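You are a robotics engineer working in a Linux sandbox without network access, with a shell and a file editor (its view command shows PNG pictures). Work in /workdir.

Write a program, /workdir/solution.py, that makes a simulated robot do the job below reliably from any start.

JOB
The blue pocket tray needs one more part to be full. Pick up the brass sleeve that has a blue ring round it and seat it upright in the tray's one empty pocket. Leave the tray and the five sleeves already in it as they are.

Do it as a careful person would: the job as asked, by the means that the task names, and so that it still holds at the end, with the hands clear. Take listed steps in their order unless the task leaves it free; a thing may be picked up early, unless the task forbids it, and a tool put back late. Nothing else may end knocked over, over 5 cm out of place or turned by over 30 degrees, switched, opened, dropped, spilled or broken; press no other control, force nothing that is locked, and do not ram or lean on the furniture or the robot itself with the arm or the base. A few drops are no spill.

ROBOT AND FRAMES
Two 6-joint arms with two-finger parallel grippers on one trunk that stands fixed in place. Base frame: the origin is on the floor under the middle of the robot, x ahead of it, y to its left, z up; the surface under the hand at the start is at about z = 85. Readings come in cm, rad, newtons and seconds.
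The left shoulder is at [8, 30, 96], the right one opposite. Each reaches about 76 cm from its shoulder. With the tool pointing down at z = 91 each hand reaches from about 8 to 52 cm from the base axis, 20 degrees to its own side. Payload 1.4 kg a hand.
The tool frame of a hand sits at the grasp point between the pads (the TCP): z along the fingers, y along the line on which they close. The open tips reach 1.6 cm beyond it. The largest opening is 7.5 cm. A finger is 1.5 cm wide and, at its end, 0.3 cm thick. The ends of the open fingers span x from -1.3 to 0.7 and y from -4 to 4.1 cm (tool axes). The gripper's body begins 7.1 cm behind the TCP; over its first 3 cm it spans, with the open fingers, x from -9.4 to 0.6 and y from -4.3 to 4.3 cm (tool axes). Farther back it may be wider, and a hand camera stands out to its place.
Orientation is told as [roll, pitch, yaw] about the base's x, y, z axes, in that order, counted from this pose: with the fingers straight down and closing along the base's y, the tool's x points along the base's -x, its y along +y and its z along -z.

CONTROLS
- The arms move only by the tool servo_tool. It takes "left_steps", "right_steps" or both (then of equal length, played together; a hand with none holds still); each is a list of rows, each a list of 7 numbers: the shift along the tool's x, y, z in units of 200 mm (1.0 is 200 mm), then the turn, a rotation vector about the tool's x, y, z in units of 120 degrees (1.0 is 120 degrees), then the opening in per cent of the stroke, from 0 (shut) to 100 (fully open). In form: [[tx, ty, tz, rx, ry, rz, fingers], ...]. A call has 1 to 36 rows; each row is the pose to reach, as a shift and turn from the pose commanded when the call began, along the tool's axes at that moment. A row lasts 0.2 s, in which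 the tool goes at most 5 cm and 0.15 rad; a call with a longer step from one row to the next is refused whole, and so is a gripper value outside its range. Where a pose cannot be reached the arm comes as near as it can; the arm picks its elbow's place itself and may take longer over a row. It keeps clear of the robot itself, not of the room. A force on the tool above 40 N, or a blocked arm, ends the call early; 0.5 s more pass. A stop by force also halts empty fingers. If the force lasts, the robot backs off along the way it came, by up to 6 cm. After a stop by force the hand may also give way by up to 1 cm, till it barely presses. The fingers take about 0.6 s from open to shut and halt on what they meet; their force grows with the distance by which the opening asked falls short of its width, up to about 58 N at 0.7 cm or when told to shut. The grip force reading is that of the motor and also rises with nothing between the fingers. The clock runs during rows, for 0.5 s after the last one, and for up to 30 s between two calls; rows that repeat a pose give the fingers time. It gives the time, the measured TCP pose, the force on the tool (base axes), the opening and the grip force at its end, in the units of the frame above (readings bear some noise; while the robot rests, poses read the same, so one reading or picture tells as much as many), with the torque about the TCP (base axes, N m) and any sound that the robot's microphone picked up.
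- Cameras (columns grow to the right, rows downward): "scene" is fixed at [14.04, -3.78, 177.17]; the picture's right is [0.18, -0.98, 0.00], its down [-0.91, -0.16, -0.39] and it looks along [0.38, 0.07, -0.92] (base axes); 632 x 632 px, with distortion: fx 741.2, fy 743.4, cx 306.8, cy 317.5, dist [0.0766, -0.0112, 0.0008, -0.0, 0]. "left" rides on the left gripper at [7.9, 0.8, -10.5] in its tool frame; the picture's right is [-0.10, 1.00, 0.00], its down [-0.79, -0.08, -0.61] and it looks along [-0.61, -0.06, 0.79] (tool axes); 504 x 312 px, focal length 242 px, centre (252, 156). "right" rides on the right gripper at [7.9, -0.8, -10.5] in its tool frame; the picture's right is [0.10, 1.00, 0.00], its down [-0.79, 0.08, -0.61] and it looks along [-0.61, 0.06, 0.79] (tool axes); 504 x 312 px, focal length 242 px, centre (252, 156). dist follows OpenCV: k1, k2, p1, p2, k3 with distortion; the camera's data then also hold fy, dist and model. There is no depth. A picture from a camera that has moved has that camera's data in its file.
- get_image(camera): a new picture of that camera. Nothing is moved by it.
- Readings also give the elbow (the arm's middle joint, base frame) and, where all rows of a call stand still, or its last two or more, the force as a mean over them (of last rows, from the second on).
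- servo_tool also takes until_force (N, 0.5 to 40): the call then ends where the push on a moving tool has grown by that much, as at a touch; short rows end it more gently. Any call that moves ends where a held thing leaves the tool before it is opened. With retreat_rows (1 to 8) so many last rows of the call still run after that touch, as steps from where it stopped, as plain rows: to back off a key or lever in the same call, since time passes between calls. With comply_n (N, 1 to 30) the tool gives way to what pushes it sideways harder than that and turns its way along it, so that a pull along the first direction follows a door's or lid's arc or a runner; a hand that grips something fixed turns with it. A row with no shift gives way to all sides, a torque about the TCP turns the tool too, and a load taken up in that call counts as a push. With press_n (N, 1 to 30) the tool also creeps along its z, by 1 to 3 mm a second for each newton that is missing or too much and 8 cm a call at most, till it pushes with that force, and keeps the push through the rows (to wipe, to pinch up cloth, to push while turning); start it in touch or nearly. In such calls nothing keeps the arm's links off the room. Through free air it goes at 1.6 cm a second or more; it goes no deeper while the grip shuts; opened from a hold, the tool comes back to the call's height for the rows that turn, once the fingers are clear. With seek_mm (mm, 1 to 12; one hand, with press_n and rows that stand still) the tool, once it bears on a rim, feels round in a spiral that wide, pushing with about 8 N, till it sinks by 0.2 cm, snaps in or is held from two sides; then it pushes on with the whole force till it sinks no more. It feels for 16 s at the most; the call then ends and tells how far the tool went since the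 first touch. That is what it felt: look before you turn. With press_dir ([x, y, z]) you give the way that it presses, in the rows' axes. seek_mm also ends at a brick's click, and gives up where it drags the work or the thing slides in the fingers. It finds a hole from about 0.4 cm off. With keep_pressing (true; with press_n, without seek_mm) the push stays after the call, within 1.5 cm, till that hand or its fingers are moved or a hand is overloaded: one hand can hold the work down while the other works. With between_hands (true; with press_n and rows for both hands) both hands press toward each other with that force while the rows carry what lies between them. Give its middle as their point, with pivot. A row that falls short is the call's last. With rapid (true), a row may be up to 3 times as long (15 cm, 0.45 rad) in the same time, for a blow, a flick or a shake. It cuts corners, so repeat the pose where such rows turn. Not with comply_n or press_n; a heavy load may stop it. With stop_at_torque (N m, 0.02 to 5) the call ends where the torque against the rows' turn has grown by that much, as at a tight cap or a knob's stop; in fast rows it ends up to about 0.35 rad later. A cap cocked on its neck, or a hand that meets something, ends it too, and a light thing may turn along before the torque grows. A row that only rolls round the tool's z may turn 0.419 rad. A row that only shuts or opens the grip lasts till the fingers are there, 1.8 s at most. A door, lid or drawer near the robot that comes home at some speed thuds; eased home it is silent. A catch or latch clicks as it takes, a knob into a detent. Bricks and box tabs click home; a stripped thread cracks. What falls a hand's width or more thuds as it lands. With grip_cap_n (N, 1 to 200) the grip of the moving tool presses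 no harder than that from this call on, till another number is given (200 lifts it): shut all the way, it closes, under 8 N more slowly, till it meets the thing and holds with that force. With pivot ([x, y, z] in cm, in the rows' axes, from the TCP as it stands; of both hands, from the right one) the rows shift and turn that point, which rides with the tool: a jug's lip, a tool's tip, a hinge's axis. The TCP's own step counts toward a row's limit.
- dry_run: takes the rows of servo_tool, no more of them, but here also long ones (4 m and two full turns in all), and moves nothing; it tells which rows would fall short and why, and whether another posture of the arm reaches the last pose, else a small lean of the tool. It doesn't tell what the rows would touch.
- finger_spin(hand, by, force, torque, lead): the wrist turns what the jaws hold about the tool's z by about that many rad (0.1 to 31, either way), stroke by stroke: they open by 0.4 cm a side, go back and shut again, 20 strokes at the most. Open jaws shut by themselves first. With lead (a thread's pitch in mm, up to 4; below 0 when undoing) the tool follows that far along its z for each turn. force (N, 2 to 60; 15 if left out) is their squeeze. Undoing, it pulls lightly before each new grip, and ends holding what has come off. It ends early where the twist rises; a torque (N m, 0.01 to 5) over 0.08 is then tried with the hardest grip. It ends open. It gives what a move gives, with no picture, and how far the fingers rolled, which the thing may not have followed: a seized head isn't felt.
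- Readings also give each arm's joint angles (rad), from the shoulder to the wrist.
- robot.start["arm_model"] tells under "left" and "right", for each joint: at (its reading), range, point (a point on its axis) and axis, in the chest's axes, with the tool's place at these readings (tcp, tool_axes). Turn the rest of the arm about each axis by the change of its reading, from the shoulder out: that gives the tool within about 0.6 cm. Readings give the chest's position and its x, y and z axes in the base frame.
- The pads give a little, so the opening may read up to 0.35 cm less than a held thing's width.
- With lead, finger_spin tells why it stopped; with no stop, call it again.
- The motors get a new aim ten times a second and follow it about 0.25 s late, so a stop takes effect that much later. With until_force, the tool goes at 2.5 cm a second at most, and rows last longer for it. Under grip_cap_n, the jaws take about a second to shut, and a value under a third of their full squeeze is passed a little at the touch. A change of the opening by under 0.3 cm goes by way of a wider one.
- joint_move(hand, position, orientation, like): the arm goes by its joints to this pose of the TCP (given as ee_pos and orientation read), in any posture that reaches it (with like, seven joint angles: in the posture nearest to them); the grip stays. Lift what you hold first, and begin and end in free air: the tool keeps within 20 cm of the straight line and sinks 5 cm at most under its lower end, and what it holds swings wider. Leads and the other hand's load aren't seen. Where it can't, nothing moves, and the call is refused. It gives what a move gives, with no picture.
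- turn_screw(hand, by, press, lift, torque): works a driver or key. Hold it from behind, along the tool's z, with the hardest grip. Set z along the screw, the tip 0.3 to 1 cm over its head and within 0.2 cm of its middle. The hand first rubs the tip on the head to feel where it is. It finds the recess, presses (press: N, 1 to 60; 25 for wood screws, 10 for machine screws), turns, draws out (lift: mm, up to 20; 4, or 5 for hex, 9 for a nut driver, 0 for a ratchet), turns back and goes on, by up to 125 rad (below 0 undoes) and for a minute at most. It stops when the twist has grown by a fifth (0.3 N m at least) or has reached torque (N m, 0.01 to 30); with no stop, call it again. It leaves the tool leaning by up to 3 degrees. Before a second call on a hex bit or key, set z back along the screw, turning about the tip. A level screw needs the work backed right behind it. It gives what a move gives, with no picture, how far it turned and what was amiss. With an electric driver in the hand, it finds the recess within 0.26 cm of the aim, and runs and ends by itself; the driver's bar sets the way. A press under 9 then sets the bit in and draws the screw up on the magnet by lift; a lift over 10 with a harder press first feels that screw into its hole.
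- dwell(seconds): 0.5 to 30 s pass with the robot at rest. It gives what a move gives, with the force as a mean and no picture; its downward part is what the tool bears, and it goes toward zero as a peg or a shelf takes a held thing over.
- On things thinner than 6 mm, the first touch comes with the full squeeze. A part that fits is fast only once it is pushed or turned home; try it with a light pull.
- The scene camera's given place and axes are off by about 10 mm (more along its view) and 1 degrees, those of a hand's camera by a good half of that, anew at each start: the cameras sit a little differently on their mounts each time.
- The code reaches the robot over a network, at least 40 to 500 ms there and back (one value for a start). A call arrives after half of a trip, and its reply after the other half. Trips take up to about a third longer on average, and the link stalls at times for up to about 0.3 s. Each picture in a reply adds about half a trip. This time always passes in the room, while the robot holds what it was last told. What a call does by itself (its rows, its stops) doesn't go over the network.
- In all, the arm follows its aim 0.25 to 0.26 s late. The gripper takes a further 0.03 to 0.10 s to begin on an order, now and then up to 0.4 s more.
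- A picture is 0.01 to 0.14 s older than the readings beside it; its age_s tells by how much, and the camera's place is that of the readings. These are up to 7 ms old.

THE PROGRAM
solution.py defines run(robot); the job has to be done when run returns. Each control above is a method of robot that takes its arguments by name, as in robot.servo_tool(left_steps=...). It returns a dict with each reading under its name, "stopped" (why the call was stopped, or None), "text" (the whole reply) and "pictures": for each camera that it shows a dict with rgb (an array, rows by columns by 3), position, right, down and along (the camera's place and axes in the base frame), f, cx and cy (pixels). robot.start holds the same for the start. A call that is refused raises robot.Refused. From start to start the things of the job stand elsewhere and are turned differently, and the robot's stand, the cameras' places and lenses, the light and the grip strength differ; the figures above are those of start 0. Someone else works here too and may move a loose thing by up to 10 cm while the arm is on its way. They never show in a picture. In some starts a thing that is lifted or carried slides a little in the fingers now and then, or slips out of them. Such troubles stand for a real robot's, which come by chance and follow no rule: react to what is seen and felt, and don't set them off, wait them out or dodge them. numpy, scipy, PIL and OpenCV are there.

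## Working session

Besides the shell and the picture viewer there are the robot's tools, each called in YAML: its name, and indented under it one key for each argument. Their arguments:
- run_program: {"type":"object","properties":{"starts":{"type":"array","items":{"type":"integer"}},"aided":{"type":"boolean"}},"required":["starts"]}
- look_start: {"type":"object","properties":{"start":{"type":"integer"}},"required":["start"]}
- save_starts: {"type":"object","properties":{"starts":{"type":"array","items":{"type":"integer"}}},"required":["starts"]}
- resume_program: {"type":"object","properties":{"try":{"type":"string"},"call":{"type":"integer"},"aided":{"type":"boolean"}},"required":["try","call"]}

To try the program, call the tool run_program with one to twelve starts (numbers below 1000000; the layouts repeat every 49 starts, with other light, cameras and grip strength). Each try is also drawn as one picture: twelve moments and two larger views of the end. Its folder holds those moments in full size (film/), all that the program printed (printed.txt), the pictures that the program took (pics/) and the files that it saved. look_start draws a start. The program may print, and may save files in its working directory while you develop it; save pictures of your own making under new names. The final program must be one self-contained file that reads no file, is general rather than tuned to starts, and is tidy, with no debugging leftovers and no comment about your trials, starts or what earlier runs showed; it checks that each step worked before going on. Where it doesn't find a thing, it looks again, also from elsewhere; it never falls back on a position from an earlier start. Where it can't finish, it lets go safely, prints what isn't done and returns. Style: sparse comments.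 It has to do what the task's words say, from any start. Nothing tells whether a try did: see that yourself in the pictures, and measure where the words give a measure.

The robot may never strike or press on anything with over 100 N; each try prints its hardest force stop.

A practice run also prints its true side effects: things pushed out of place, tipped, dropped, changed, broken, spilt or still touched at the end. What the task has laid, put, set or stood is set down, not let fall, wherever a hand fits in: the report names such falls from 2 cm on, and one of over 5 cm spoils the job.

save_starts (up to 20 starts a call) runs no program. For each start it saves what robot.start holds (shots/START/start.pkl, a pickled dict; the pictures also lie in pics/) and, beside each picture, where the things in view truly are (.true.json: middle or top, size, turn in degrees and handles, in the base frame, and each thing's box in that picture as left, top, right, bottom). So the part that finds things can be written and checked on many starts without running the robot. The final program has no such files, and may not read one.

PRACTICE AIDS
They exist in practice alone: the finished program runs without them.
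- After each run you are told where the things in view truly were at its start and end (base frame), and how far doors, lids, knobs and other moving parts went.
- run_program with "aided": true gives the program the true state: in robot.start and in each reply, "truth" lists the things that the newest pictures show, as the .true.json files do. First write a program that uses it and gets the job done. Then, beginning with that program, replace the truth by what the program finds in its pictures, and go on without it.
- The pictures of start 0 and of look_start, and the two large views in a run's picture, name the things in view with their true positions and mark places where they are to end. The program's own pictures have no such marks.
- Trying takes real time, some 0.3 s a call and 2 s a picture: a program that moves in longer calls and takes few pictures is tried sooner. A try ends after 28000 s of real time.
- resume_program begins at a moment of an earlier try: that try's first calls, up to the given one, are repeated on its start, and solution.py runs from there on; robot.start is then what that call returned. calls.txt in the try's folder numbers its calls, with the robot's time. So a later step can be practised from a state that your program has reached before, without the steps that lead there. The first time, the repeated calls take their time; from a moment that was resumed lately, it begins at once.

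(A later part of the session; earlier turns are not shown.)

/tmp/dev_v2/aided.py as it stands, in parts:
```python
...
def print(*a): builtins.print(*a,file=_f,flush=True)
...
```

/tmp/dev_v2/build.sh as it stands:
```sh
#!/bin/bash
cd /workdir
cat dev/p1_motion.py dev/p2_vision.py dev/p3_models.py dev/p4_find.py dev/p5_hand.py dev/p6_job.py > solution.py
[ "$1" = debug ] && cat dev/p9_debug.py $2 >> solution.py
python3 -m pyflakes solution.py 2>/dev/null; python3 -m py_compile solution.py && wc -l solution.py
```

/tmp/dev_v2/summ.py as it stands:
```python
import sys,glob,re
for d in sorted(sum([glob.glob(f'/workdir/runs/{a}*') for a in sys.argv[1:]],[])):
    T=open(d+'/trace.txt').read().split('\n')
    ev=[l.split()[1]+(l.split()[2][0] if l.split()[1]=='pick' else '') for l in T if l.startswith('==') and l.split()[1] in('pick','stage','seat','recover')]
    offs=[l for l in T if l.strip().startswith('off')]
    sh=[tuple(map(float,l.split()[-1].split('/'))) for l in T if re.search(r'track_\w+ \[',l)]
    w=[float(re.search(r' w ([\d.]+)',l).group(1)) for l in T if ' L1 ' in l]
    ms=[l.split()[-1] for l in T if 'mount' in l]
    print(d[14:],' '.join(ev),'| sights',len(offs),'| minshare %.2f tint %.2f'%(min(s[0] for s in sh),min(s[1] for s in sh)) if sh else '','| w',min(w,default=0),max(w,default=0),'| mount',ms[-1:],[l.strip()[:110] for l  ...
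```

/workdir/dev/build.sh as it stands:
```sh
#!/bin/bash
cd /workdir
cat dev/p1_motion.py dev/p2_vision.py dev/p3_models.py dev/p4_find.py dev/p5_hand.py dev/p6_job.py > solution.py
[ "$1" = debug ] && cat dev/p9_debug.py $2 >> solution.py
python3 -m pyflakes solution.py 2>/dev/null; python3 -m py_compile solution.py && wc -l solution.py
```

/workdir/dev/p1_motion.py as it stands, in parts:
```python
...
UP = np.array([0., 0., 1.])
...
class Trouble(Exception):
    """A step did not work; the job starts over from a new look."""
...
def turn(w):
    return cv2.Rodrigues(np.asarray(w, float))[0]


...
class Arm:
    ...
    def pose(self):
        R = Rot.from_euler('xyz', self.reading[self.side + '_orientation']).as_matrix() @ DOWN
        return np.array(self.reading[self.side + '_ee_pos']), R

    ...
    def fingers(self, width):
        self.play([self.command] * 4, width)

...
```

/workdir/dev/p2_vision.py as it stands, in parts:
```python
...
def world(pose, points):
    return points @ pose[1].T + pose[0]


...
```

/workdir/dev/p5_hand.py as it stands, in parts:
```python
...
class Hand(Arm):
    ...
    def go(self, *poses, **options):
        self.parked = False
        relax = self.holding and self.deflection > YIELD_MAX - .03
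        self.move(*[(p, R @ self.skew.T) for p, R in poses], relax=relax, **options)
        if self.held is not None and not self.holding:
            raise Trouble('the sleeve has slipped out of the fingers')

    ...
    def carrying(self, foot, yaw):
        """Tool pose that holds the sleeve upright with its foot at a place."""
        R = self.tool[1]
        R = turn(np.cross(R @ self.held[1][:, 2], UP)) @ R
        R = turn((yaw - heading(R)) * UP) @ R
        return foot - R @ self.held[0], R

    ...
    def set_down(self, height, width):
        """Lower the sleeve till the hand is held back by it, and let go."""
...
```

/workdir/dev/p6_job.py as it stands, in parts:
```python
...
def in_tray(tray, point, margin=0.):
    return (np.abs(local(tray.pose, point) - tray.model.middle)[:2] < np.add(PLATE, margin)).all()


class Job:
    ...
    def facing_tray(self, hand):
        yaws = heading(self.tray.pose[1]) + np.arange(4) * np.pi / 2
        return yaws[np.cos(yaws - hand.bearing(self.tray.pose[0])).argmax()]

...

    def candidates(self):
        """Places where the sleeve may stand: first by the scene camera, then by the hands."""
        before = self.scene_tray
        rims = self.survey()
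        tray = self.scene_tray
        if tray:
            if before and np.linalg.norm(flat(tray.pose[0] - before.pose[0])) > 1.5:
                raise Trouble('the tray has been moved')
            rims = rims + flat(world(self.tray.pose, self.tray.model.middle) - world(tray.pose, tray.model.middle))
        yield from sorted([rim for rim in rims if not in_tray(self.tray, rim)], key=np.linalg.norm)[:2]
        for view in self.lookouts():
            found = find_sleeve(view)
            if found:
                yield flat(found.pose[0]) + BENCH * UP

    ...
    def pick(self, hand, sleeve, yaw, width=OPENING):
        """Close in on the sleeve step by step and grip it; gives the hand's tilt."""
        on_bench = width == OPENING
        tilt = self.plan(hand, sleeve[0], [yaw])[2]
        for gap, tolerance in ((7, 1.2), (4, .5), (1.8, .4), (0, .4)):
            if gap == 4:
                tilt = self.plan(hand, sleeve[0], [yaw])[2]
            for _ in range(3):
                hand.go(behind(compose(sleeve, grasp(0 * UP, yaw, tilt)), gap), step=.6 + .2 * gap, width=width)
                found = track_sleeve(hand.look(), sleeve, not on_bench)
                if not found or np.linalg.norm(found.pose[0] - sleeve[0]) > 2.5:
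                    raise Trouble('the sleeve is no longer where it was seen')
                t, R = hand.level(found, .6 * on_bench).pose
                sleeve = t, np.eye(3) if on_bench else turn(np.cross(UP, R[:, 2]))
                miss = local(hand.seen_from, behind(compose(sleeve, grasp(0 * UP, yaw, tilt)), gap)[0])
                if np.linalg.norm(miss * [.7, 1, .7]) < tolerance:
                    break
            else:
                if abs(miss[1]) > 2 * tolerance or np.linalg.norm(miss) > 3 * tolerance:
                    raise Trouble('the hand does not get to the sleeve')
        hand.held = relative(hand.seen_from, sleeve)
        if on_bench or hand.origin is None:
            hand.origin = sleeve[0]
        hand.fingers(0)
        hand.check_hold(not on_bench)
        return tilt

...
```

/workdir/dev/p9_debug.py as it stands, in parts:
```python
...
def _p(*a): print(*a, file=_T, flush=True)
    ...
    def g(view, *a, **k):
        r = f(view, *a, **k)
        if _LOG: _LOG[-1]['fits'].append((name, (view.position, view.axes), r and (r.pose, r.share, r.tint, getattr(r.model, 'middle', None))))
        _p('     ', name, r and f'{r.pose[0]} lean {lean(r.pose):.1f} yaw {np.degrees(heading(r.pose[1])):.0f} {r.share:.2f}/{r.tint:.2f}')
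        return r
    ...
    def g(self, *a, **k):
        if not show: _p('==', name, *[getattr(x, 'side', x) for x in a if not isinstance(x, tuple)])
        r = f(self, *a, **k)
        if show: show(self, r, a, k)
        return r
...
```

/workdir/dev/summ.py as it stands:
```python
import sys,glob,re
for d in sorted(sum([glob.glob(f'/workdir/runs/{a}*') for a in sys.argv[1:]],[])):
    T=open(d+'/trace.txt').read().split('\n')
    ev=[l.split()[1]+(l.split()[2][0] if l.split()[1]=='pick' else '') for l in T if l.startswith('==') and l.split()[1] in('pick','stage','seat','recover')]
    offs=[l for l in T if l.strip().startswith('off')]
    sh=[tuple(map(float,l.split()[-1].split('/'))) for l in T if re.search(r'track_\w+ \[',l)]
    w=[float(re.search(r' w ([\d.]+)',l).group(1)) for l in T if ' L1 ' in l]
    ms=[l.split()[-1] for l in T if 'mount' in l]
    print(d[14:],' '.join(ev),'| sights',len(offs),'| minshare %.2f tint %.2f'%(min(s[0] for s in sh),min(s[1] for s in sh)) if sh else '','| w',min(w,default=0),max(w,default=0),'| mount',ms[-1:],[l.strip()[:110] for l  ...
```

```bash
cd /workdir; cat > dev/mkfault.py <<'E'
import json,sys
m=dict(a.split('=') for a in sys.argv[1:])
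tab=[]
for n,f in m.items():
    T=json.load(open(f'/workdir/shots/{int(n)%49}/pics/000_scene.true.json'))['things']
    tab.append(([t for t in T if t['name'].startswith('blue')][0]['centre'][:2],f))
open('/workdir/dev/fault.py','w').write('\n_TAB = %r\n'%tab+open('/workdir/dev/fault_body.py').read())
E
cat > dev/fault_body.py <<'E'
_F = dict(kind=None, n={})
def _once(kind, at=1):
    if _F['kind'] != kind: return False
    _F['n'][kind] = _F['n'].get(kind, 0) + 1
    if _F['n'][kind] == at: _p('FAULT', kind); return True
    return False
def _wrap(cls, name):
    def deco(g):
        f = getattr(cls, name)
        setattr(cls, name, lambda self, *a, **k: g(f, self, *a, **k))
    return deco
@_wrap(Job, 'sight')
def _(f, self, hand, sunk=False):
    r = f(self, hand, sunk)
    if _once('over', 2) or (sunk and _once('low')): raise Trouble('injected')
    if _F['kind'] == 'giveup': raise Trouble('injected')
    if r[2] < 2.2 and not sunk and _F['kind'] in ('rim', 'rim2', 'rim3') and _once(_F['kind']):
        off = dict(rim=[0, .9, 0], rim2=[-1.2, 0, 0], rim3=[1., -.6, 0])[_F['kind']]
        hand.go(hand.carrying(world(self.tray.pose, np.array(off) + 1.7 * UP), self.facing_tray(hand)), step=.4)
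        hand.set_down(.7, 6.3)
        raise Trouble('injected')
    if _once('slip_high', 1): hand.fingers(7); hand.fingers(0)
    return r
@_wrap(Hand, 'lift')
def _(f, self, *a):
    f(self, *a)
    if _once('lift'): raise Trouble('injected')
    if _once('slip'): self.fingers(7); self.fingers(0)
@_wrap(Hand, 'check_hold')
def _(f, self, *a):
    r = f(self, *a)
    if _once('gate', 3): raise Trouble('injected')
    if _once('slip_gate', 3): self.fingers(7); self.fingers(0)
    return r
@_wrap(Job, 'candidates')
def _(f, self):
    for foot in f(self):
        for kind, off in dict(moved_a=[-7, 7, 0], moved_b=[7, -7, 0], moved_c=[0, 10, 0], moved_d=[10, 0, 0], moved_e=[-10, 0, 0]).items():
            if _once(kind): foot = foot + off
        yield foot
@_wrap(Job, 'pick')
def _(f, self, hand, sleeve, *a):
    for kind, off in dict(pick_a=[0, -8, 0], pick_b=[-8, 0, 0], pick_c=[7, 0, 0], pick_d=[1.5, 1.5, 0]).items():
        if _once(kind): sleeve = (sleeve[0] + off, sleeve[1])
    return f(self, hand, sleeve, *a)
@_wrap(Job, 'seat')
def _(f, self, hand):
    for kind, off in dict(tray_a=[-4, -8, 0], tray_b=[4, 8, 0], tray_c=[8, 0, 0], tray_d=[-9, 0, 0]).items():
        if _once(kind): self.tray = self.tray._replace(pose=(self.tray.pose[0] + off, self.tray.pose[1]))
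    return f(self, hand)
@_wrap(Job, 'inspect')
def _(f, self, hand):
    r = f(self, hand)
    if r and in_tray(self.tray, r.pose[0], -1) and _once('repick'): r = r._replace(pose=(r.pose[0], turn([0, .12, 0])))
    return r
_find_rims = find_rims
def find_rims(view, *a):
    rims, scores = _find_rims(view, *a)
    return (rims[:0], scores[:0]) if _F['kind'] == 'no_scene' and view.light.shape[0] > 600 else (rims, scores)
_run2 = run
def run(robot):
    c = [t for t in robot.start['truth'] if t['name'].startswith('blue')][0]['centre'][:2]
    _F['kind'] = min(_TAB, key=lambda e: np.linalg.norm(np.subtract(e[0], c)))[1]
    print('fault', _F['kind'])
    _run2(robot)
E
python3 dev/mkfault.py 1=over 9=low 12=gate 14=lift 20=slip 21=moved_a 22=pick_a 29=tray_b 31=no_scene 33=repick 37=rim 41=moved_d; dev/build.sh debug dev/fault.py
```

```text
1158 solution.py
```

run_program:
  starts: [1,9,12,14,20,21,22,29,31,33,37,41]
  aided: true

```text
start 1: the program ran to its end; ended at 147 s after 73 calls; force stops 0; side effects: none; picture: runs/027_start1/film.png
truly, at the start (base frame, cm): blue-ringed brass sleeve middle [58.0, 3.7, 88.2], turned -5.0 degrees; front middle pocket top [55.1, 22.9, 85.6], turned -90.0 degrees; turned brass sleeve middle [55.1, 30.4, 88.9], turned -90.0 degrees; pocket tray middle [59.0, 22.9, 85.8], turned -90.0 degrees; turned brass sleeve middle [55.1, 15.4, 88.9], turned -90.0 degrees; turned brass sleeve middle [62.9, 30.4, 88.9], turned -74.0 degrees; turned brass sleeve middle [62.9, 22.9, 88.9], turned -90.0 degrees; turned brass sleeve middle [62.9, 15.4, 88.9], turned -27.0 degrees; offcut tin middle [76.0, -48.5, 88.0], turned -90.0 degrees; brass offcut middle [76.0, -48.5, 85.7], turned -90.0 degrees; parts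 scale tare button middle [72.9, 6.4, 86.9], slid to -0.0 (shut 0.0, open 0.2); brass offcut middle [78.0, -48.9, 85.7], turned -82.0 degrees; cleaning cloth middle [81.0, -17.0, 85.3], its own corners [[74.3, -11.1, 85.1], [74.2, -11.7, 85.3], [74.6, -11.6, 85.4], [74.9, -11.2, 85.6]], 27% lying open; gauge plunger middle [81.0, -36.0, 105.2], slid to -0.0 (shut 0.0, open 5.2)
truly, at the end (base frame, cm): blue-ringed brass sleeve middle [55.3, 22.9, 88.8], turned -23.0 degrees; front middle pocket top [55.1, 22.9, 85.6], turned -90.0 degrees; turned brass sleeve middle [55.1, 30.4, 88.9], turned -90.0 degrees; turned brass sleeve middle [55.1, 15.4, 88.9], turned -90.0 degrees; pocket tray middle [59.0, 22.9, 85.8], turned -90.0 degrees; turned brass sleeve middle [62.9, 30.4, 88.9], turned -74.0 degrees; turned brass sleeve middle [62.9, 22.9, 88.9], turned -90.0 degrees; turned brass sleeve middle [62.9, 15.4, 88.9], turned -27.0 degrees
truly, parts that move: parts scale tare button slides from 0 (shut) to 2 (open) mm: -0 at the start, -0 to -0 on the way, -0 at the end; gauge plunger slides from 0 (shut) to 52 (open) mm: -0 at the start, -0 to -0 on the way, -0 at the end; slide out button slides from 0 (shut) to 4 (open) mm: -0 at the start, -0 to -0 on the way, -0 at the end; slide back button slides from 0 (shut) to 4 (open) mm: -0 at the start, -0 to -0 on the way, -0 at the end; ram back button slides from 0 (shut) to 4 (open) mm: -0 at the start, -0 to -0 on the way, -0 at the end; clamp button slides from 0 (shut) to 4 (open) mm: -0 at the start, -0 to -0 on the way, -0 at the end; cycle start button slides from 0 (shut) to 4 (open) mm: -0 at the start, -0 to -0 on the way, -0 at the end; ram out button slides from 0 (shut) to 4 (open) mm: -0 at the start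, -0 to -0 on the way, -0 at the end
fault over
Starting over: injected
The sleeve is seated in the pocket.

start 9: the program ran to its end; ended at 150 s after 78 calls; force stops 0; side effects: none; picture: runs/027_start9/film.png
truly, at the start (base frame, cm): blue-ringed brass sleeve middle [46.9, 4.8, 88.2], turned -70.0 degrees; front middle pocket top [50.1, 29.9, 85.6], turned -90.0 degrees; turned brass sleeve middle [50.1, 37.4, 88.9], turned -90.0 degrees; turned brass sleeve middle [50.1, 22.4, 88.9], turned -90.0 degrees; pocket tray middle [54.0, 29.9, 85.8], turned -90.0 degrees; turned brass sleeve middle [57.9, 29.9, 88.9], turned -90.0 degrees; turned brass sleeve middle [57.9, 37.4, 88.9], turned -74.0 degrees; turned brass sleeve middle [57.9, 22.4, 88.9], turned -27.0 degrees; parts scale tare button middle [67.9, 13.4, 86.9], slid to -0.0 (shut 0.0, open 0.2); parts scale middle [76.5, 18.9, 85.9], turned -90.0 degrees; cleaning cloth middle [76.0, -12.0, 85.3], its own corners [[69.3, -6.1, 85.1], [69.2, -6.7, 85.3], [69.6, -6.6, 85.4], [69.9, -6.2, 85.6]], 27% lying open; spanner middle [69.5, -57.0, 85.4], turned -86.0 degrees
truly, at the end (base frame, cm): blue-ringed brass sleeve middle [50.3, 29.8, 88.8], turned -43.0 degrees; front middle pocket top [50.1, 29.9, 85.6], turned -90.0 degrees; turned brass sleeve middle [50.1, 37.4, 88.9], turned -90.0 degrees; turned brass sleeve middle [50.1, 22.4, 88.9], turned -90.0 degrees; pocket tray middle [54.0, 29.9, 85.8], turned -90.0 degrees; turned brass sleeve middle [57.9, 29.9, 88.9], turned -90.0 degrees; turned brass sleeve middle [57.9, 37.4, 88.9], turned -74.0 degrees; turned brass sleeve middle [57.9, 22.4, 88.9], turned -27.0 degrees; parts scale tare button middle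 [67.9, 13.4, 86.9], slid to -0.0 (shut 0.0, open 0.2); offcut tin middle [71.0, -43.5, 88.0], turned -90.0 degrees
truly, parts that move: parts scale tare button slides from 0 (shut) to 2 (open) mm: -0 at the start, -0 to -0 on the way, -0 at the end; slide out button slides from 0 (shut) to 4 (open) mm: -0 at the start, -0 to -0 on the way, -0 at the end; slide back button slides from 0 (shut) to 4 (open) mm: -0 at the start, -0 to -0 on the way, -0 at the end
fault low
Starting over: injected
The sleeve is seated in the pocket.

start 12: the program ran to its end; ended at 122 s after 63 calls; force stops 0; side effects: none; picture: runs/027_start12/film.png
truly, at the start (base frame, cm): blue-ringed brass sleeve middle [56.3, 4.7, 88.2], turned -104.0 degrees; front middle pocket top [55.1, 28.8, 85.6], turned -90.0 degrees; turned brass sleeve middle [55.1, 36.3, 88.9], turned -90.0 degrees; turned brass sleeve middle [55.1, 21.3, 88.9], turned -90.0 degrees; pocket tray middle [59.0, 28.8, 85.8], turned -90.0 degrees; turned brass sleeve middle [62.9, 28.8, 88.9], turned -90.0 degrees; turned brass sleeve middle [62.9, 36.3, 88.9], turned -74.0 degrees; turned brass sleeve middle [62.9, 21.3, 88.9], turned -27.0 degrees; parts scale tare button middle [72.9, 12.3, 86.9], slid to -0.0 (shut 0.0, open 0.2); cleaning cloth middle [81.0, -22.0, 85.3], its own corners [[74.3, -16.1, 85.1], [74.2, -16.7, 85.3], [74.6, -16.6, 85.4], [74.9, -16.2, 85.6]], 27% lying open; offcut tin middle [76.0, -53.5, 88.0], turned -90.0 degrees; parts scale middle [81.5, 17.8, 85.9], turned -90.0 degrees
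truly, at the end (base frame, cm): blue-ringed brass sleeve middle [55.2, 28.8, 88.8], turned -96.0 degrees; front middle pocket top [55.1, 28.8, 85.6], turned -90.0 degrees; turned brass sleeve middle [55.1, 36.3, 88.9], turned -90.0 degrees; turned brass sleeve middle [55.1, 21.3, 88.9], turned -90.0 degrees; pocket tray middle [59.0, 28.8, 85.8], turned -90.0 degrees; turned brass sleeve middle [62.9, 28.8, 88.9], turned -90.0 degrees; turned brass sleeve middle [62.9, 36.3, 88.9], turned -74.0 degrees; turned brass sleeve middle [62.9, 21.3, 88.9], turned -27.0 degrees
truly, parts that move: parts scale tare button slides from 0 (shut) to 2 (open) mm: -0 at the start, -0 to -0 on the way, -0 at the end; slide back button slides from 0 (shut) to 4 (open) mm: -0 at the start, -0 to -0 on the way, -0 at the end; slide out button slides from 0 (shut) to 4 (open) mm: -0 at the start, -0 to -0 on the way, -0 at the end; ram back button slides from 0 (shut) to 4 (open) mm: -0 at the start, -0 to -0 on the way, -0 at the end
fault gate
Starting over: injected
The sleeve is seated in the pocket.

start 14: the program ran to its end; ended at 127 s after 63 calls; force stops 0; side effects: none; picture: runs/027_start14/film.png
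truly, at the start (base frame, cm): blue-ringed brass sleeve middle [52.7, 7.2, 88.2], turned 77.0 degrees; front middle pocket top [55.1, 29.3, 85.6], turned -90.0 degrees; turned brass sleeve middle [55.1, 36.8, 88.9], turned -90.0 degrees; turned brass sleeve middle [55.1, 21.8, 88.9], turned -90.0 degrees; pocket tray middle [59.0, 29.3, 85.8], turned -90.0 degrees; turned brass sleeve middle [62.9, 29.3, 88.9], turned -90.0 degrees; turned brass sleeve middle [62.9, 36.8, 88.9], turned -74.0 degrees; turned brass sleeve middle [62.9, 21.8, 88.9], turned -27.0 degrees; parts scale tare button middle [72.9, 12.8, 86.9], slid to -0.0 (shut 0.0, open 0.2); offcut tin middle [76.0, -48.5, 88.0], turned -90.0 degrees; parts scale middle [81.5, 18.3, 85.9], turned -90.0 degrees
truly, at the end (base frame, cm): blue-ringed brass sleeve middle [55.2, 29.3, 88.8], turned 111.0 degrees; front middle pocket top [55.1, 29.3, 85.6], turned -90.0 degrees; turned brass sleeve middle [55.1, 36.8, 88.9], turned -90.0 degrees; turned brass sleeve middle [55.1, 21.8, 88.9], turned -90.0 degrees; pocket tray middle [59.0, 29.3, 85.8], turned -90.0 degrees; turned brass sleeve middle [62.9, 29.3, 88.9], turned -90.0 degrees; turned brass sleeve middle [62.9, 36.8, 88.9], turned -74.0 degrees; turned brass sleeve middle [62.9, 21.8, 88.9], turned -27.0 degrees
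truly, parts that move: parts scale tare button slides from 0 (shut) to 2 (open) mm: -0 at the start, -0 to -0 on the way, -0 at the end; slide out button slides from 0 (shut) to 4 (open) mm: -0 at the start, -0 to -0 on the way, -0 at the end
fault lift
Starting over: injected
The sleeve is seated in the pocket.

start 20: the program ran to its end; ended at 122 s after 61 calls; force stops 0; side effects: none; picture: runs/027_start20/film.png
truly, at the start (base frame, cm): blue-ringed brass sleeve middle [58.7, 3.2, 88.2], turned 45.0 degrees; front middle pocket top [55.1, 31.0, 85.6], turned -90.0 degrees; turned brass sleeve middle [55.1, 23.5, 88.9], turned -90.0 degrees; turned brass sleeve middle [55.1, 38.5, 88.9], turned -90.0 degrees; pocket tray middle [59.0, 31.0, 85.8], turned -90.0 degrees; turned brass sleeve middle [62.9, 31.0, 88.9], turned -90.0 degrees; turned brass sleeve middle [62.9, 23.5, 88.9], turned -27.0 degrees; turned brass sleeve middle [62.9, 38.5, 88.9], turned -74.0 degrees; parts scale tare button middle [72.9, 14.5, 86.9], slid to -0.0 (shut 0.0, open 0.2); parts scale middle [81.5, 20.0, 85.9], turned -90.0 degrees
truly, at the end (base frame, cm): blue-ringed brass sleeve middle [55.3, 30.9, 88.8], turned 68.0 degrees; front middle pocket top [55.1, 31.0, 85.6], turned -90.0 degrees; turned brass sleeve middle [55.1, 38.5, 88.9], turned -90.0 degrees; turned brass sleeve middle [55.1, 23.5, 88.9], turned -90.0 degrees; pocket tray middle [59.0, 31.0, 85.8], turned -90.0 degrees; turned brass sleeve middle [62.9, 31.0, 88.9], turned -90.0 degrees; turned brass sleeve middle [62.9, 38.5, 88.9], turned -74.0 degrees; turned brass sleeve middle [62.9, 23.5, 88.9], turned -27.0 degrees
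truly, parts that move: parts scale tare button slides from 0 (shut) to 2 (open) mm: -0 at the start, -0 to -0 on the way, -0 at the end; ram back button slides from 0 (shut) to 4 (open) mm: -0 at the start, -0 to -0 on the way, -0 at the end; ram out button slides from 0 (shut) to 4 (open) mm: -0 at the start, -0 to -0 on the way, -0 at the end; slide back button slides from 0 (shut) to 4 (open) mm: -0 at the start, -0 to -0 on the way, -0 at the end; feeder emergency stop slides from 0 (shut) to 8 (open) mm: 0 at the start, 0 to 0 on the way, 0 at the end; cycle start button slides from 0 (shut) to 4 (open) mm: -0 at the start, -0 to -0 on the way, -0 at the end
fault slip
Starting over: the sleeve has slipped out of the fingers
The sleeve is seated in the pocket.

start 21: the program ran to its end; ended at 86 s after 40 calls; force stops 0; side effects: none; picture: runs/027_start21/film.png
truly, at the start (base frame, cm): blue-ringed brass sleeve middle [61.2, -1.5, 88.2], turned 1.0 degrees; front middle pocket top [55.1, 27.0, 85.6], turned -90.0 degrees; turned brass sleeve middle [55.1, 34.5, 88.9], turned -90.0 degrees; turned brass sleeve middle [55.1, 19.5, 88.9], turned -90.0 degrees; pocket tray middle [59.0, 27.0, 85.8], turned -90.0 degrees; turned brass sleeve middle [62.9, 27.0, 88.9], turned -90.0 degrees; turned brass sleeve middle [62.9, 34.5, 88.9], turned -74.0 degrees; turned brass sleeve middle [62.9, 19.5, 88.9], turned -27.0 degrees; parts scale tare button middle [72.9, 10.5, 86.9], slid to -0.0 (shut 0.0, open 0.2); cleaning cloth middle [81.0, -17.0, 85.3], its own corners [[74.3, -11.1, 85.1], [74.2, -11.7, 85.3], [74.6, -11.6, 85.4], [74.9, -11.2, 85.6]], 27% lying open; parts scale middle [81.5, 16.0, 85.9], turned -90.0 degrees
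truly, at the end (base frame, cm): blue-ringed brass sleeve middle [55.3, 27.0, 88.8], turned 29.0 degrees; front middle pocket top [55.1, 27.0, 85.6], turned -90.0 degrees; turned brass sleeve middle [55.1, 34.5, 88.9], turned -90.0 degrees; turned brass sleeve middle [55.1, 19.5, 88.9], turned -90.0 degrees; pocket tray middle [59.0, 27.0, 85.8], turned -90.0 degrees; turned brass sleeve middle [62.9, 34.5, 88.9], turned -74.0 degrees; turned brass sleeve middle [62.9, 27.0, 88.9], turned -90.0 degrees; turned brass sleeve middle [62.9, 19.5, 88.9], turned -27.0 degrees
truly, parts that move: parts scale tare button slides from 0 (shut) to 2 (open) mm: -0 at the start, -0 to -0 on the way, -0 at the end; slide back button slides from 0 (shut) to 4 (open) mm: -0 at the start, -0 to -0 on the way, -0 at the end; ram out button slides from 0 (shut) to 4 (open) mm: -0 at the start, -0 to -0 on the way, -0 at the end; slide out button slides from 0 (shut) to 4 (open) mm: -0 at the start, -0 to -0 on the way, -0 at the end; clamp button slides from 0 (shut) to 4 (open) mm: -0 at the start, -0 to -0 on the way, -0 at the end; cycle start button slides from 0 (shut) to 4 (open) mm: -0 at the start, -0 to -0 on the way, -0 at the end; feeder emergency stop slides from 0 (shut) to 8 (open) mm: 0 at the start, 0 to 0 on the way, 0 at the end
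fault moved_a
The sleeve is seated in the pocket.

start 22: the program ran to its end; ended at 115 s after 48 calls; force stops 0; side effects: none; picture: runs/027_start22/film.png
truly, at the start (base frame, cm): blue-ringed brass sleeve middle [51.9, -3.1, 88.2], turned 155.0 degrees; front middle pocket top [55.1, 24.2, 85.6], turned -90.0 degrees; turned brass sleeve middle [55.1, 31.7, 88.9], turned -90.0 degrees; pocket tray middle [59.0, 24.2, 85.8], turned -90.0 degrees; turned brass sleeve middle [55.1, 16.7, 88.9], turned -90.0 degrees; turned brass sleeve middle [62.9, 31.7, 88.9], turned -74.0 degrees; turned brass sleeve middle [62.9, 24.2, 88.9], turned -90.0 degrees; turned brass sleeve middle [62.9, 16.7, 88.9], turned -27.0 degrees; parts scale tare button middle [72.9, 7.7, 86.9], slid to -0.0 (shut 0.0, open 0.2); cleaning cloth middle [81.0, -17.0, 85.3], its own corners [[74.3, -11.1, 85.1], [74.2, -11.7, 85.3], [74.6, -11.6, 85.4], [74.9, -11.2, 85.6]], 27% lying open; gauge plunger middle [81.0, -36.0, 105.2], slid to -0.0 (shut 0.0, open 5.2)
truly, at the end (base frame, cm): blue-ringed brass sleeve middle [55.3, 24.1, 88.8], turned -174.0 degrees; front middle pocket top [55.1, 24.2, 85.6], turned -90.0 degrees; turned brass sleeve middle [55.1, 31.7, 88.9], turned -90.0 degrees; turned brass sleeve middle [55.1, 16.7, 88.9], turned -90.0 degrees; pocket tray middle [59.0, 24.2, 85.8], turned -90.0 degrees; turned brass sleeve middle [62.9, 31.7, 88.9], turned -74.0 degrees; turned brass sleeve middle [62.9, 24.2, 88.9], turned -90.0 degrees; turned brass sleeve middle [62.9, 16.7, 88.9], turned -27.0 degrees
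truly, parts that move: parts scale tare button slides from 0 (shut) to 2 (open) mm: -0 at the start, -0 to -0 on the way, -0 at the end; gauge plunger slides from 0 (shut) to 52 (open) mm: -0 at the start, -0 to -0 on the way, -0 at the end; ram back button slides from 0 (shut) to 4 (open) mm: -0 at the start, -0 to -0 on the way, -0 at the end; slide back button slides from 0 (shut) to 4 (open) mm: -0 at the start, -0 to -0 on the way, -0 at the end; slide out button slides from 0 (shut) to 4 (open) mm: -0 at the start, -0 to -0 on the way, -0 at the end
fault pick_a
Starting over: the sleeve is no longer where it was seen
The sleeve is seated in the pocket.

start 29: the program ran to its end; ended at 87 s after 40 calls; force stops 0; side effects: none; picture: runs/027_start29/film.png
truly, at the start (base frame, cm): blue-ringed brass sleeve middle [56.2, 11.1, 88.2], turned 23.0 degrees; front middle pocket top [55.1, 34.0, 85.6], turned -90.0 degrees; turned brass sleeve middle [55.1, 26.5, 88.9], turned -90.0 degrees; turned brass sleeve middle [55.1, 41.5, 88.9], turned -90.0 degrees; pocket tray middle [59.0, 34.0, 85.8], turned -90.0 degrees; turned brass sleeve middle [62.9, 26.5, 88.9], turned -27.0 degrees; turned brass sleeve middle [62.9, 34.0, 88.9], turned -90.0 degrees; turned brass sleeve middle [62.9, 41.5, 88.9], turned -74.0 degrees; parts scale tare button middle [72.9, 17.5, 86.9], slid to -0.0 (shut 0.0, open 0.2); parts scale middle [81.5, 23.0, 85.9], turned -90.0 degrees
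truly, at the end (base frame, cm): blue-ringed brass sleeve middle [55.3, 34.0, 88.8], turned 46.0 degrees; front middle pocket top [55.1, 34.0, 85.6], turned -90.0 degrees; turned brass sleeve middle [55.1, 26.6, 88.9], turned -88.0 degrees; turned brass sleeve middle [55.1, 41.5, 88.9], turned -90.0 degrees; pocket tray middle [59.0, 34.0, 85.8], turned -90.0 degrees; turned brass sleeve middle [62.9, 34.0, 88.9], turned -90.0 degrees; turned brass sleeve middle [62.9, 26.5, 88.9], turned -27.0 degrees; turned brass sleeve middle [62.9, 41.5, 88.9], turned -74.0 degrees
truly, parts that move: parts scale tare button slides from 0 (shut) to 2 (open) mm: -0 at the start, -0 to -0 on the way, -0 at the end; slide back button slides from 0 (shut) to 4 (open) mm: -0 at the start, -0 to -0 on the way, -0 at the end; slide out button slides from 0 (shut) to 4 (open) mm: -0 at the start, -0 to -0 on the way, -0 at the end; ram back button slides from 0 (shut) to 4 (open) mm: -0 at the start, -0 to -0 on the way, -0 at the end
fault tray_b
The sleeve is seated in the pocket.

start 31: the program ran to its end; ended at 94 s after 44 calls; force stops 0; side effects: none; picture: runs/027_start31/film.png
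truly, at the start (base frame, cm): blue-ringed brass sleeve middle [55.9, -7.4, 88.2], turned 178.0 degrees; front middle pocket top [50.1, 27.8, 85.6], turned -90.0 degrees; turned brass sleeve middle [50.1, 35.3, 88.9], turned -90.0 degrees; turned brass sleeve middle [50.1, 20.3, 88.9], turned -90.0 degrees; pocket tray middle [54.0, 27.8, 85.8], turned -90.0 degrees; turned brass sleeve middle [57.9, 27.8, 88.9], turned -90.0 degrees; turned brass sleeve middle [57.9, 35.3, 88.9], turned -74.0 degrees; turned brass sleeve middle [57.9, 20.3, 88.9], turned -27.0 degrees; parts scale tare button middle [67.9, 11.3, 86.9], slid to -0.0 (shut 0.0, open 0.2); offcut tin middle [71.0, -48.5, 88.0], turned -90.0 degrees; cleaning cloth middle [76.0, -17.0, 85.3], its own corners [[69.3, -11.1, 85.1], [69.2, -11.7, 85.3], [69.6, -11.6, 85.4], [69.9, -11.2, 85.6]], 27% lying open; parts scale middle [76.5, 16.8, 85.9], turned -90.0 degrees; spanner middle [69.5, -62.0, 85.4], turned -86.0 degrees; brass sleeve middle [72.5, 61.0, 88.3], turned 145.0 degrees
truly, at the end (base frame, cm): blue-ringed brass sleeve middle [50.3, 27.8, 88.8], turned -144.0 degrees; front middle pocket top [50.1, 27.8, 85.6], turned -90.0 degrees; turned brass sleeve middle [50.1, 35.3, 88.9], turned -90.0 degrees; turned brass sleeve middle [50.1, 20.3, 88.9], turned -90.0 degrees; pocket tray middle [54.0, 27.8, 85.8], turned -90.0 degrees; turned brass sleeve middle [57.9, 27.8, 88.9], turned -90.0 degrees; turned brass sleeve middle [57.9, 35.3, 88.9], turned -74.0 degrees; turned brass sleeve middle [57.9, 20.3, 88.9], turned -27.0 degrees; parts scale tare button middle [67.9, 11.3, 86.9], slid to -0.0 (shut 0.0, open 0.2)
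truly, parts that move: parts scale tare button slides from 0 (shut) to 2 (open) mm: -0 at the start, -0 to -0 on the way, -0 at the end; slide out button slides from 0 (shut) to 4 (open) mm: -0 at the start, -0 to -0 on the way, -0 at the end; ram back button slides from 0 (shut) to 4 (open) mm: -0 at the start, -0 to -0 on the way, -0 at the end; gauge plunger slides from 0 (shut) to 52 (open) mm: -0 at the start, -0 to -0 on the way, -0 at the end; slide back button slides from 0 (shut) to 4 (open) mm: -0 at the start, -0 to -0 on the way, -0 at the end; feeder emergency stop slides from 0 (shut) to 8 (open) mm: 0 at the start, 0 to 0 on the way, 0 at the end; clamp release button slides from 0 (shut) to 4 (open) mm: -0 at the start, -0 to -0 on the way, -0 at the end; clamp button slides from 0 (shut) to 4 (open) mm: -0 at the start, -0 to -0 on the way, -0 at the end
fault no_scene
The sleeve is seated in the pocket.

start 33: the program ran to its end; ended at 115 s after 66 calls; force stops 0; side effects: none; picture: runs/027_start33/film.png
truly, at the start (base frame, cm): blue-ringed brass sleeve middle [51.8, 4.4, 88.2], turned -157.0 degrees; front middle pocket top [55.1, 30.3, 85.6], turned -90.0 degrees; turned brass sleeve middle [55.1, 22.8, 88.9], turned -90.0 degrees; turned brass sleeve middle [55.1, 37.8, 88.9], turned -90.0 degrees; pocket tray middle [59.0, 30.3, 85.8], turned -90.0 degrees; turned brass sleeve middle [62.9, 30.3, 88.9], turned -90.0 degrees; turned brass sleeve middle [62.9, 22.8, 88.9], turned -27.0 degrees; turned brass sleeve middle [62.9, 37.8, 88.9], turned -74.0 degrees; parts scale tare button middle [72.9, 13.8, 86.9], slid to -0.0 (shut 0.0, open 0.2); offcut tin middle [76.0, -48.5, 88.0], turned -90.0 degrees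; parts scale middle [81.5, 19.3, 85.9], turned -90.0 degrees; cleaning cloth middle [81.0, -17.0, 85.3], its own corners [[74.3, -11.1, 85.1], [74.2, -11.7, 85.3], [74.6, -11.6, 85.4], [74.9, -11.2, 85.6]], 27% lying open
truly, at the end (base frame, cm): blue-ringed brass sleeve middle [55.3, 30.2, 88.8], turned -131.0 degrees; front middle pocket top [55.1, 30.3, 85.6], turned -90.0 degrees; turned brass sleeve middle [55.1, 37.8, 88.9], turned -90.0 degrees; turned brass sleeve middle [55.1, 22.8, 88.9], turned -90.0 degrees; pocket tray middle [59.0, 30.3, 85.8], turned -90.0 degrees; turned brass sleeve middle [62.9, 30.3, 88.9], turned -90.0 degrees; turned brass sleeve middle [62.9, 37.8, 88.9], turned -74.0 degrees; turned brass sleeve middle [62.9, 22.8, 88.9], turned -27.0 degrees
truly, parts that move: parts scale tare button slides from 0 (shut) to 2 (open) mm: -0 at the start, -0 to -0 on the way, -0 at the end; slide back button slides from 0 (shut) to 4 (open) mm: -0 at the start, -0 to -0 on the way, -0 at the end
fault repick
The sleeve is seated in the pocket.

start 37: the program ran to its end; ended at 75 s after 39 calls; force stops 0; side effects: none; picture: runs/027_start37/film.png
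truly, at the start (base frame, cm): blue-ringed brass sleeve middle [49.5, 6.5, 88.2], turned 134.0 degrees; front middle pocket top [55.1, 27.2, 85.6], turned -90.0 degrees; turned brass sleeve middle [55.1, 34.7, 88.9], turned -90.0 degrees; turned brass sleeve middle [55.1, 19.7, 88.9], turned -90.0 degrees; pocket tray middle [59.0, 27.2, 85.8], turned -90.0 degrees; turned brass sleeve middle [62.9, 27.2, 88.9], turned -90.0 degrees; turned brass sleeve middle [62.9, 34.7, 88.9], turned -74.0 degrees; turned brass sleeve middle [62.9, 19.7, 88.9], turned -27.0 degrees; parts scale tare button middle [72.9, 10.7, 86.9], slid to -0.0 (shut 0.0, open 0.2); cleaning cloth middle [81.0, -22.0, 85.3], its own corners [[74.3, -16.1, 85.1], [74.2, -16.7, 85.3], [74.6, -16.6, 85.4], [74.9, -16.2, 85.6]], 27% lying open; parts scale middle [81.5, 16.2, 85.9], turned -90.0 degrees
truly, at the end (base frame, cm): blue-ringed brass sleeve middle [55.2, 27.2, 88.8], turned 147.0 degrees; front middle pocket top [55.1, 27.2, 85.6], turned -90.0 degrees; turned brass sleeve middle [55.1, 34.9, 88.9], turned -90.0 degrees; turned brass sleeve middle [55.1, 19.7, 88.9], turned -90.0 degrees; pocket tray middle [59.0, 27.2, 85.8], turned -90.0 degrees; turned brass sleeve middle [62.9, 34.7, 88.9], turned -74.0 degrees; turned brass sleeve middle [62.9, 27.2, 88.9], turned -90.0 degrees; turned brass sleeve middle [62.9, 19.7, 88.9], turned -27.0 degrees
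truly, parts that move: parts scale tare button slides from 0 (shut) to 2 (open) mm: -0 at the start, -0 to -0 on the way, -0 at the end
fault rim
Starting over: injected
The sleeve is seated in the pocket.

start 41: the program ran to its end; ended at 78 s after 42 calls; force stops 0; side effects: none; picture: runs/027_start41/film.png
truly, at the start (base frame, cm): blue-ringed brass sleeve middle [58.4, 5.4, 88.2], turned -43.0 degrees; front middle pocket top [55.1, 29.9, 85.6], turned -90.0 degrees; turned brass sleeve middle [55.1, 22.4, 88.9], turned -90.0 degrees; turned brass sleeve middle [55.1, 37.4, 88.9], turned -90.0 degrees; pocket tray middle [59.0, 29.9, 85.8], turned -90.0 degrees; turned brass sleeve middle [62.9, 29.9, 88.9], turned -90.0 degrees; turned brass sleeve middle [62.9, 22.4, 88.9], turned -27.0 degrees; turned brass sleeve middle [62.9, 37.4, 88.9], turned -74.0 degrees; parts scale tare button middle [72.9, 13.4, 86.9], slid to -0.0 (shut 0.0, open 0.2); offcut tin middle [76.0, -48.5, 88.0], turned -90.0 degrees; brass offcut middle [76.0, -48.5, 85.7], turned -90.0 degrees; cleaning cloth middle [81.0, -17.0, 85.3], its own corners [[74.3, -11.1, 85.1], [74.2, -11.7, 85.3], [74.6, -11.6, 85.4], [74.9, -11.2, 85.6]], 27% lying open; parts scale middle [81.5, 18.9, 85.9], turned -90.0 degrees
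truly, at the end (base frame, cm): blue-ringed brass sleeve middle [55.2, 29.9, 88.8], turned -17.0 degrees; front middle pocket top [55.1, 29.9, 85.6], turned -90.0 degrees; turned brass sleeve middle [55.1, 37.4, 88.9], turned -90.0 degrees; turned brass sleeve middle [55.1, 22.4, 88.9], turned -90.0 degrees; pocket tray middle [59.0, 29.9, 85.8], turned -90.0 degrees; turned brass sleeve middle [62.9, 29.9, 88.9], turned -90.0 degrees; turned brass sleeve middle [62.9, 37.4, 88.9], turned -74.0 degrees; turned brass sleeve middle [62.9, 22.4, 88.9], turned -27.0 degrees
truly, parts that move: parts scale tare button slides from 0 (shut) to 2 (open) mm: -0 at the start, -0 to -0 on the way, -0 at the end; slide out button slides from 0 (shut) to 4 (open) mm: -0 at the start, -0 to -0 on the way, -0 at the end; ram back button slides from 0 (shut) to 4 (open) mm: -0 at the start, -0 to -0 on the way, -0 at the end; ram out button slides from 0 (shut) to 4 (open) mm: -0 at the start, -0 to -0 on the way, -0 at the end
fault moved_d
The sleeve is seated in the pocket.
```

```bash
cd /workdir; python3 dev/summ.py 027; python3 dev/mkfault.py 1=rim2 9=rim3 12=slip_high 14=slip_gate 39=giveup 21=moved_b 22=pick_b 29=tray_d 31=moved_e 33=pick_d 37=pick_c 2=slip; dev/build.sh debug dev/fault.py
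```

```text
027_start1 pickl seat recover pickl seat | sights 6 | minshare 0.77 tint 0.61 | w 5.32 5.32 | mount ['0.85'] []
027_start12 pickl seat recover pickl seat | sights 4 | minshare 0.81 tint 0.57 | w 5.33 5.4 | mount ['0.94'] []
027_start14 pickl recover pickl seat | sights 5 | minshare 0.80 tint 0.63 | w 5.33 5.4 | mount ['0.93'] []
027_start20 pickl seat recover pickl seat | sights 4 | minshare 0.79 tint 0.60 | w 0.0 5.3 | mount ['0.86'] []
027_start21 pickl seat | sights 4 | minshare 0.79 tint 0.62 | w 5.38 5.38 | mount ['0.86'] []
027_start22 pickl recover pickl seat | sights 4 | minshare 0.83 tint 0.60 | w 5.37 5.37 | mount ['0.86'] []
027_start29 pickl seat | sights 5 | minshare 0.81 tint 0.63 | w 5.31 5.31 | mount ['0.86'] []
027_start31 pickl seat | sights 4 | minshare 0.82 tint 0.63 | w 5.39 5.39 | mount ['0.87'] []
027_start33 pickl seat pickl seat | sights 9 | minshare 0.83 tint 0.59 | w 5.35 5.39 | mount ['0.91'] []
027_start37 pickl seat recover | sights 3 | minshare 0.82 tint 0.61 | w 5.32 5.32 | mount ['0.86'] []
027_start41 pickl seat | sights 5 | minshare 0.84 tint 0.62 | w 5.37 5.37 | mount ['0.87'] []
027_start9 pickl seat recover pickl seat | sights 9 | minshare 0.82 tint 0.60 | w 5.32 5.36 | mount ['0.85'] []
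1158 solution.py
```

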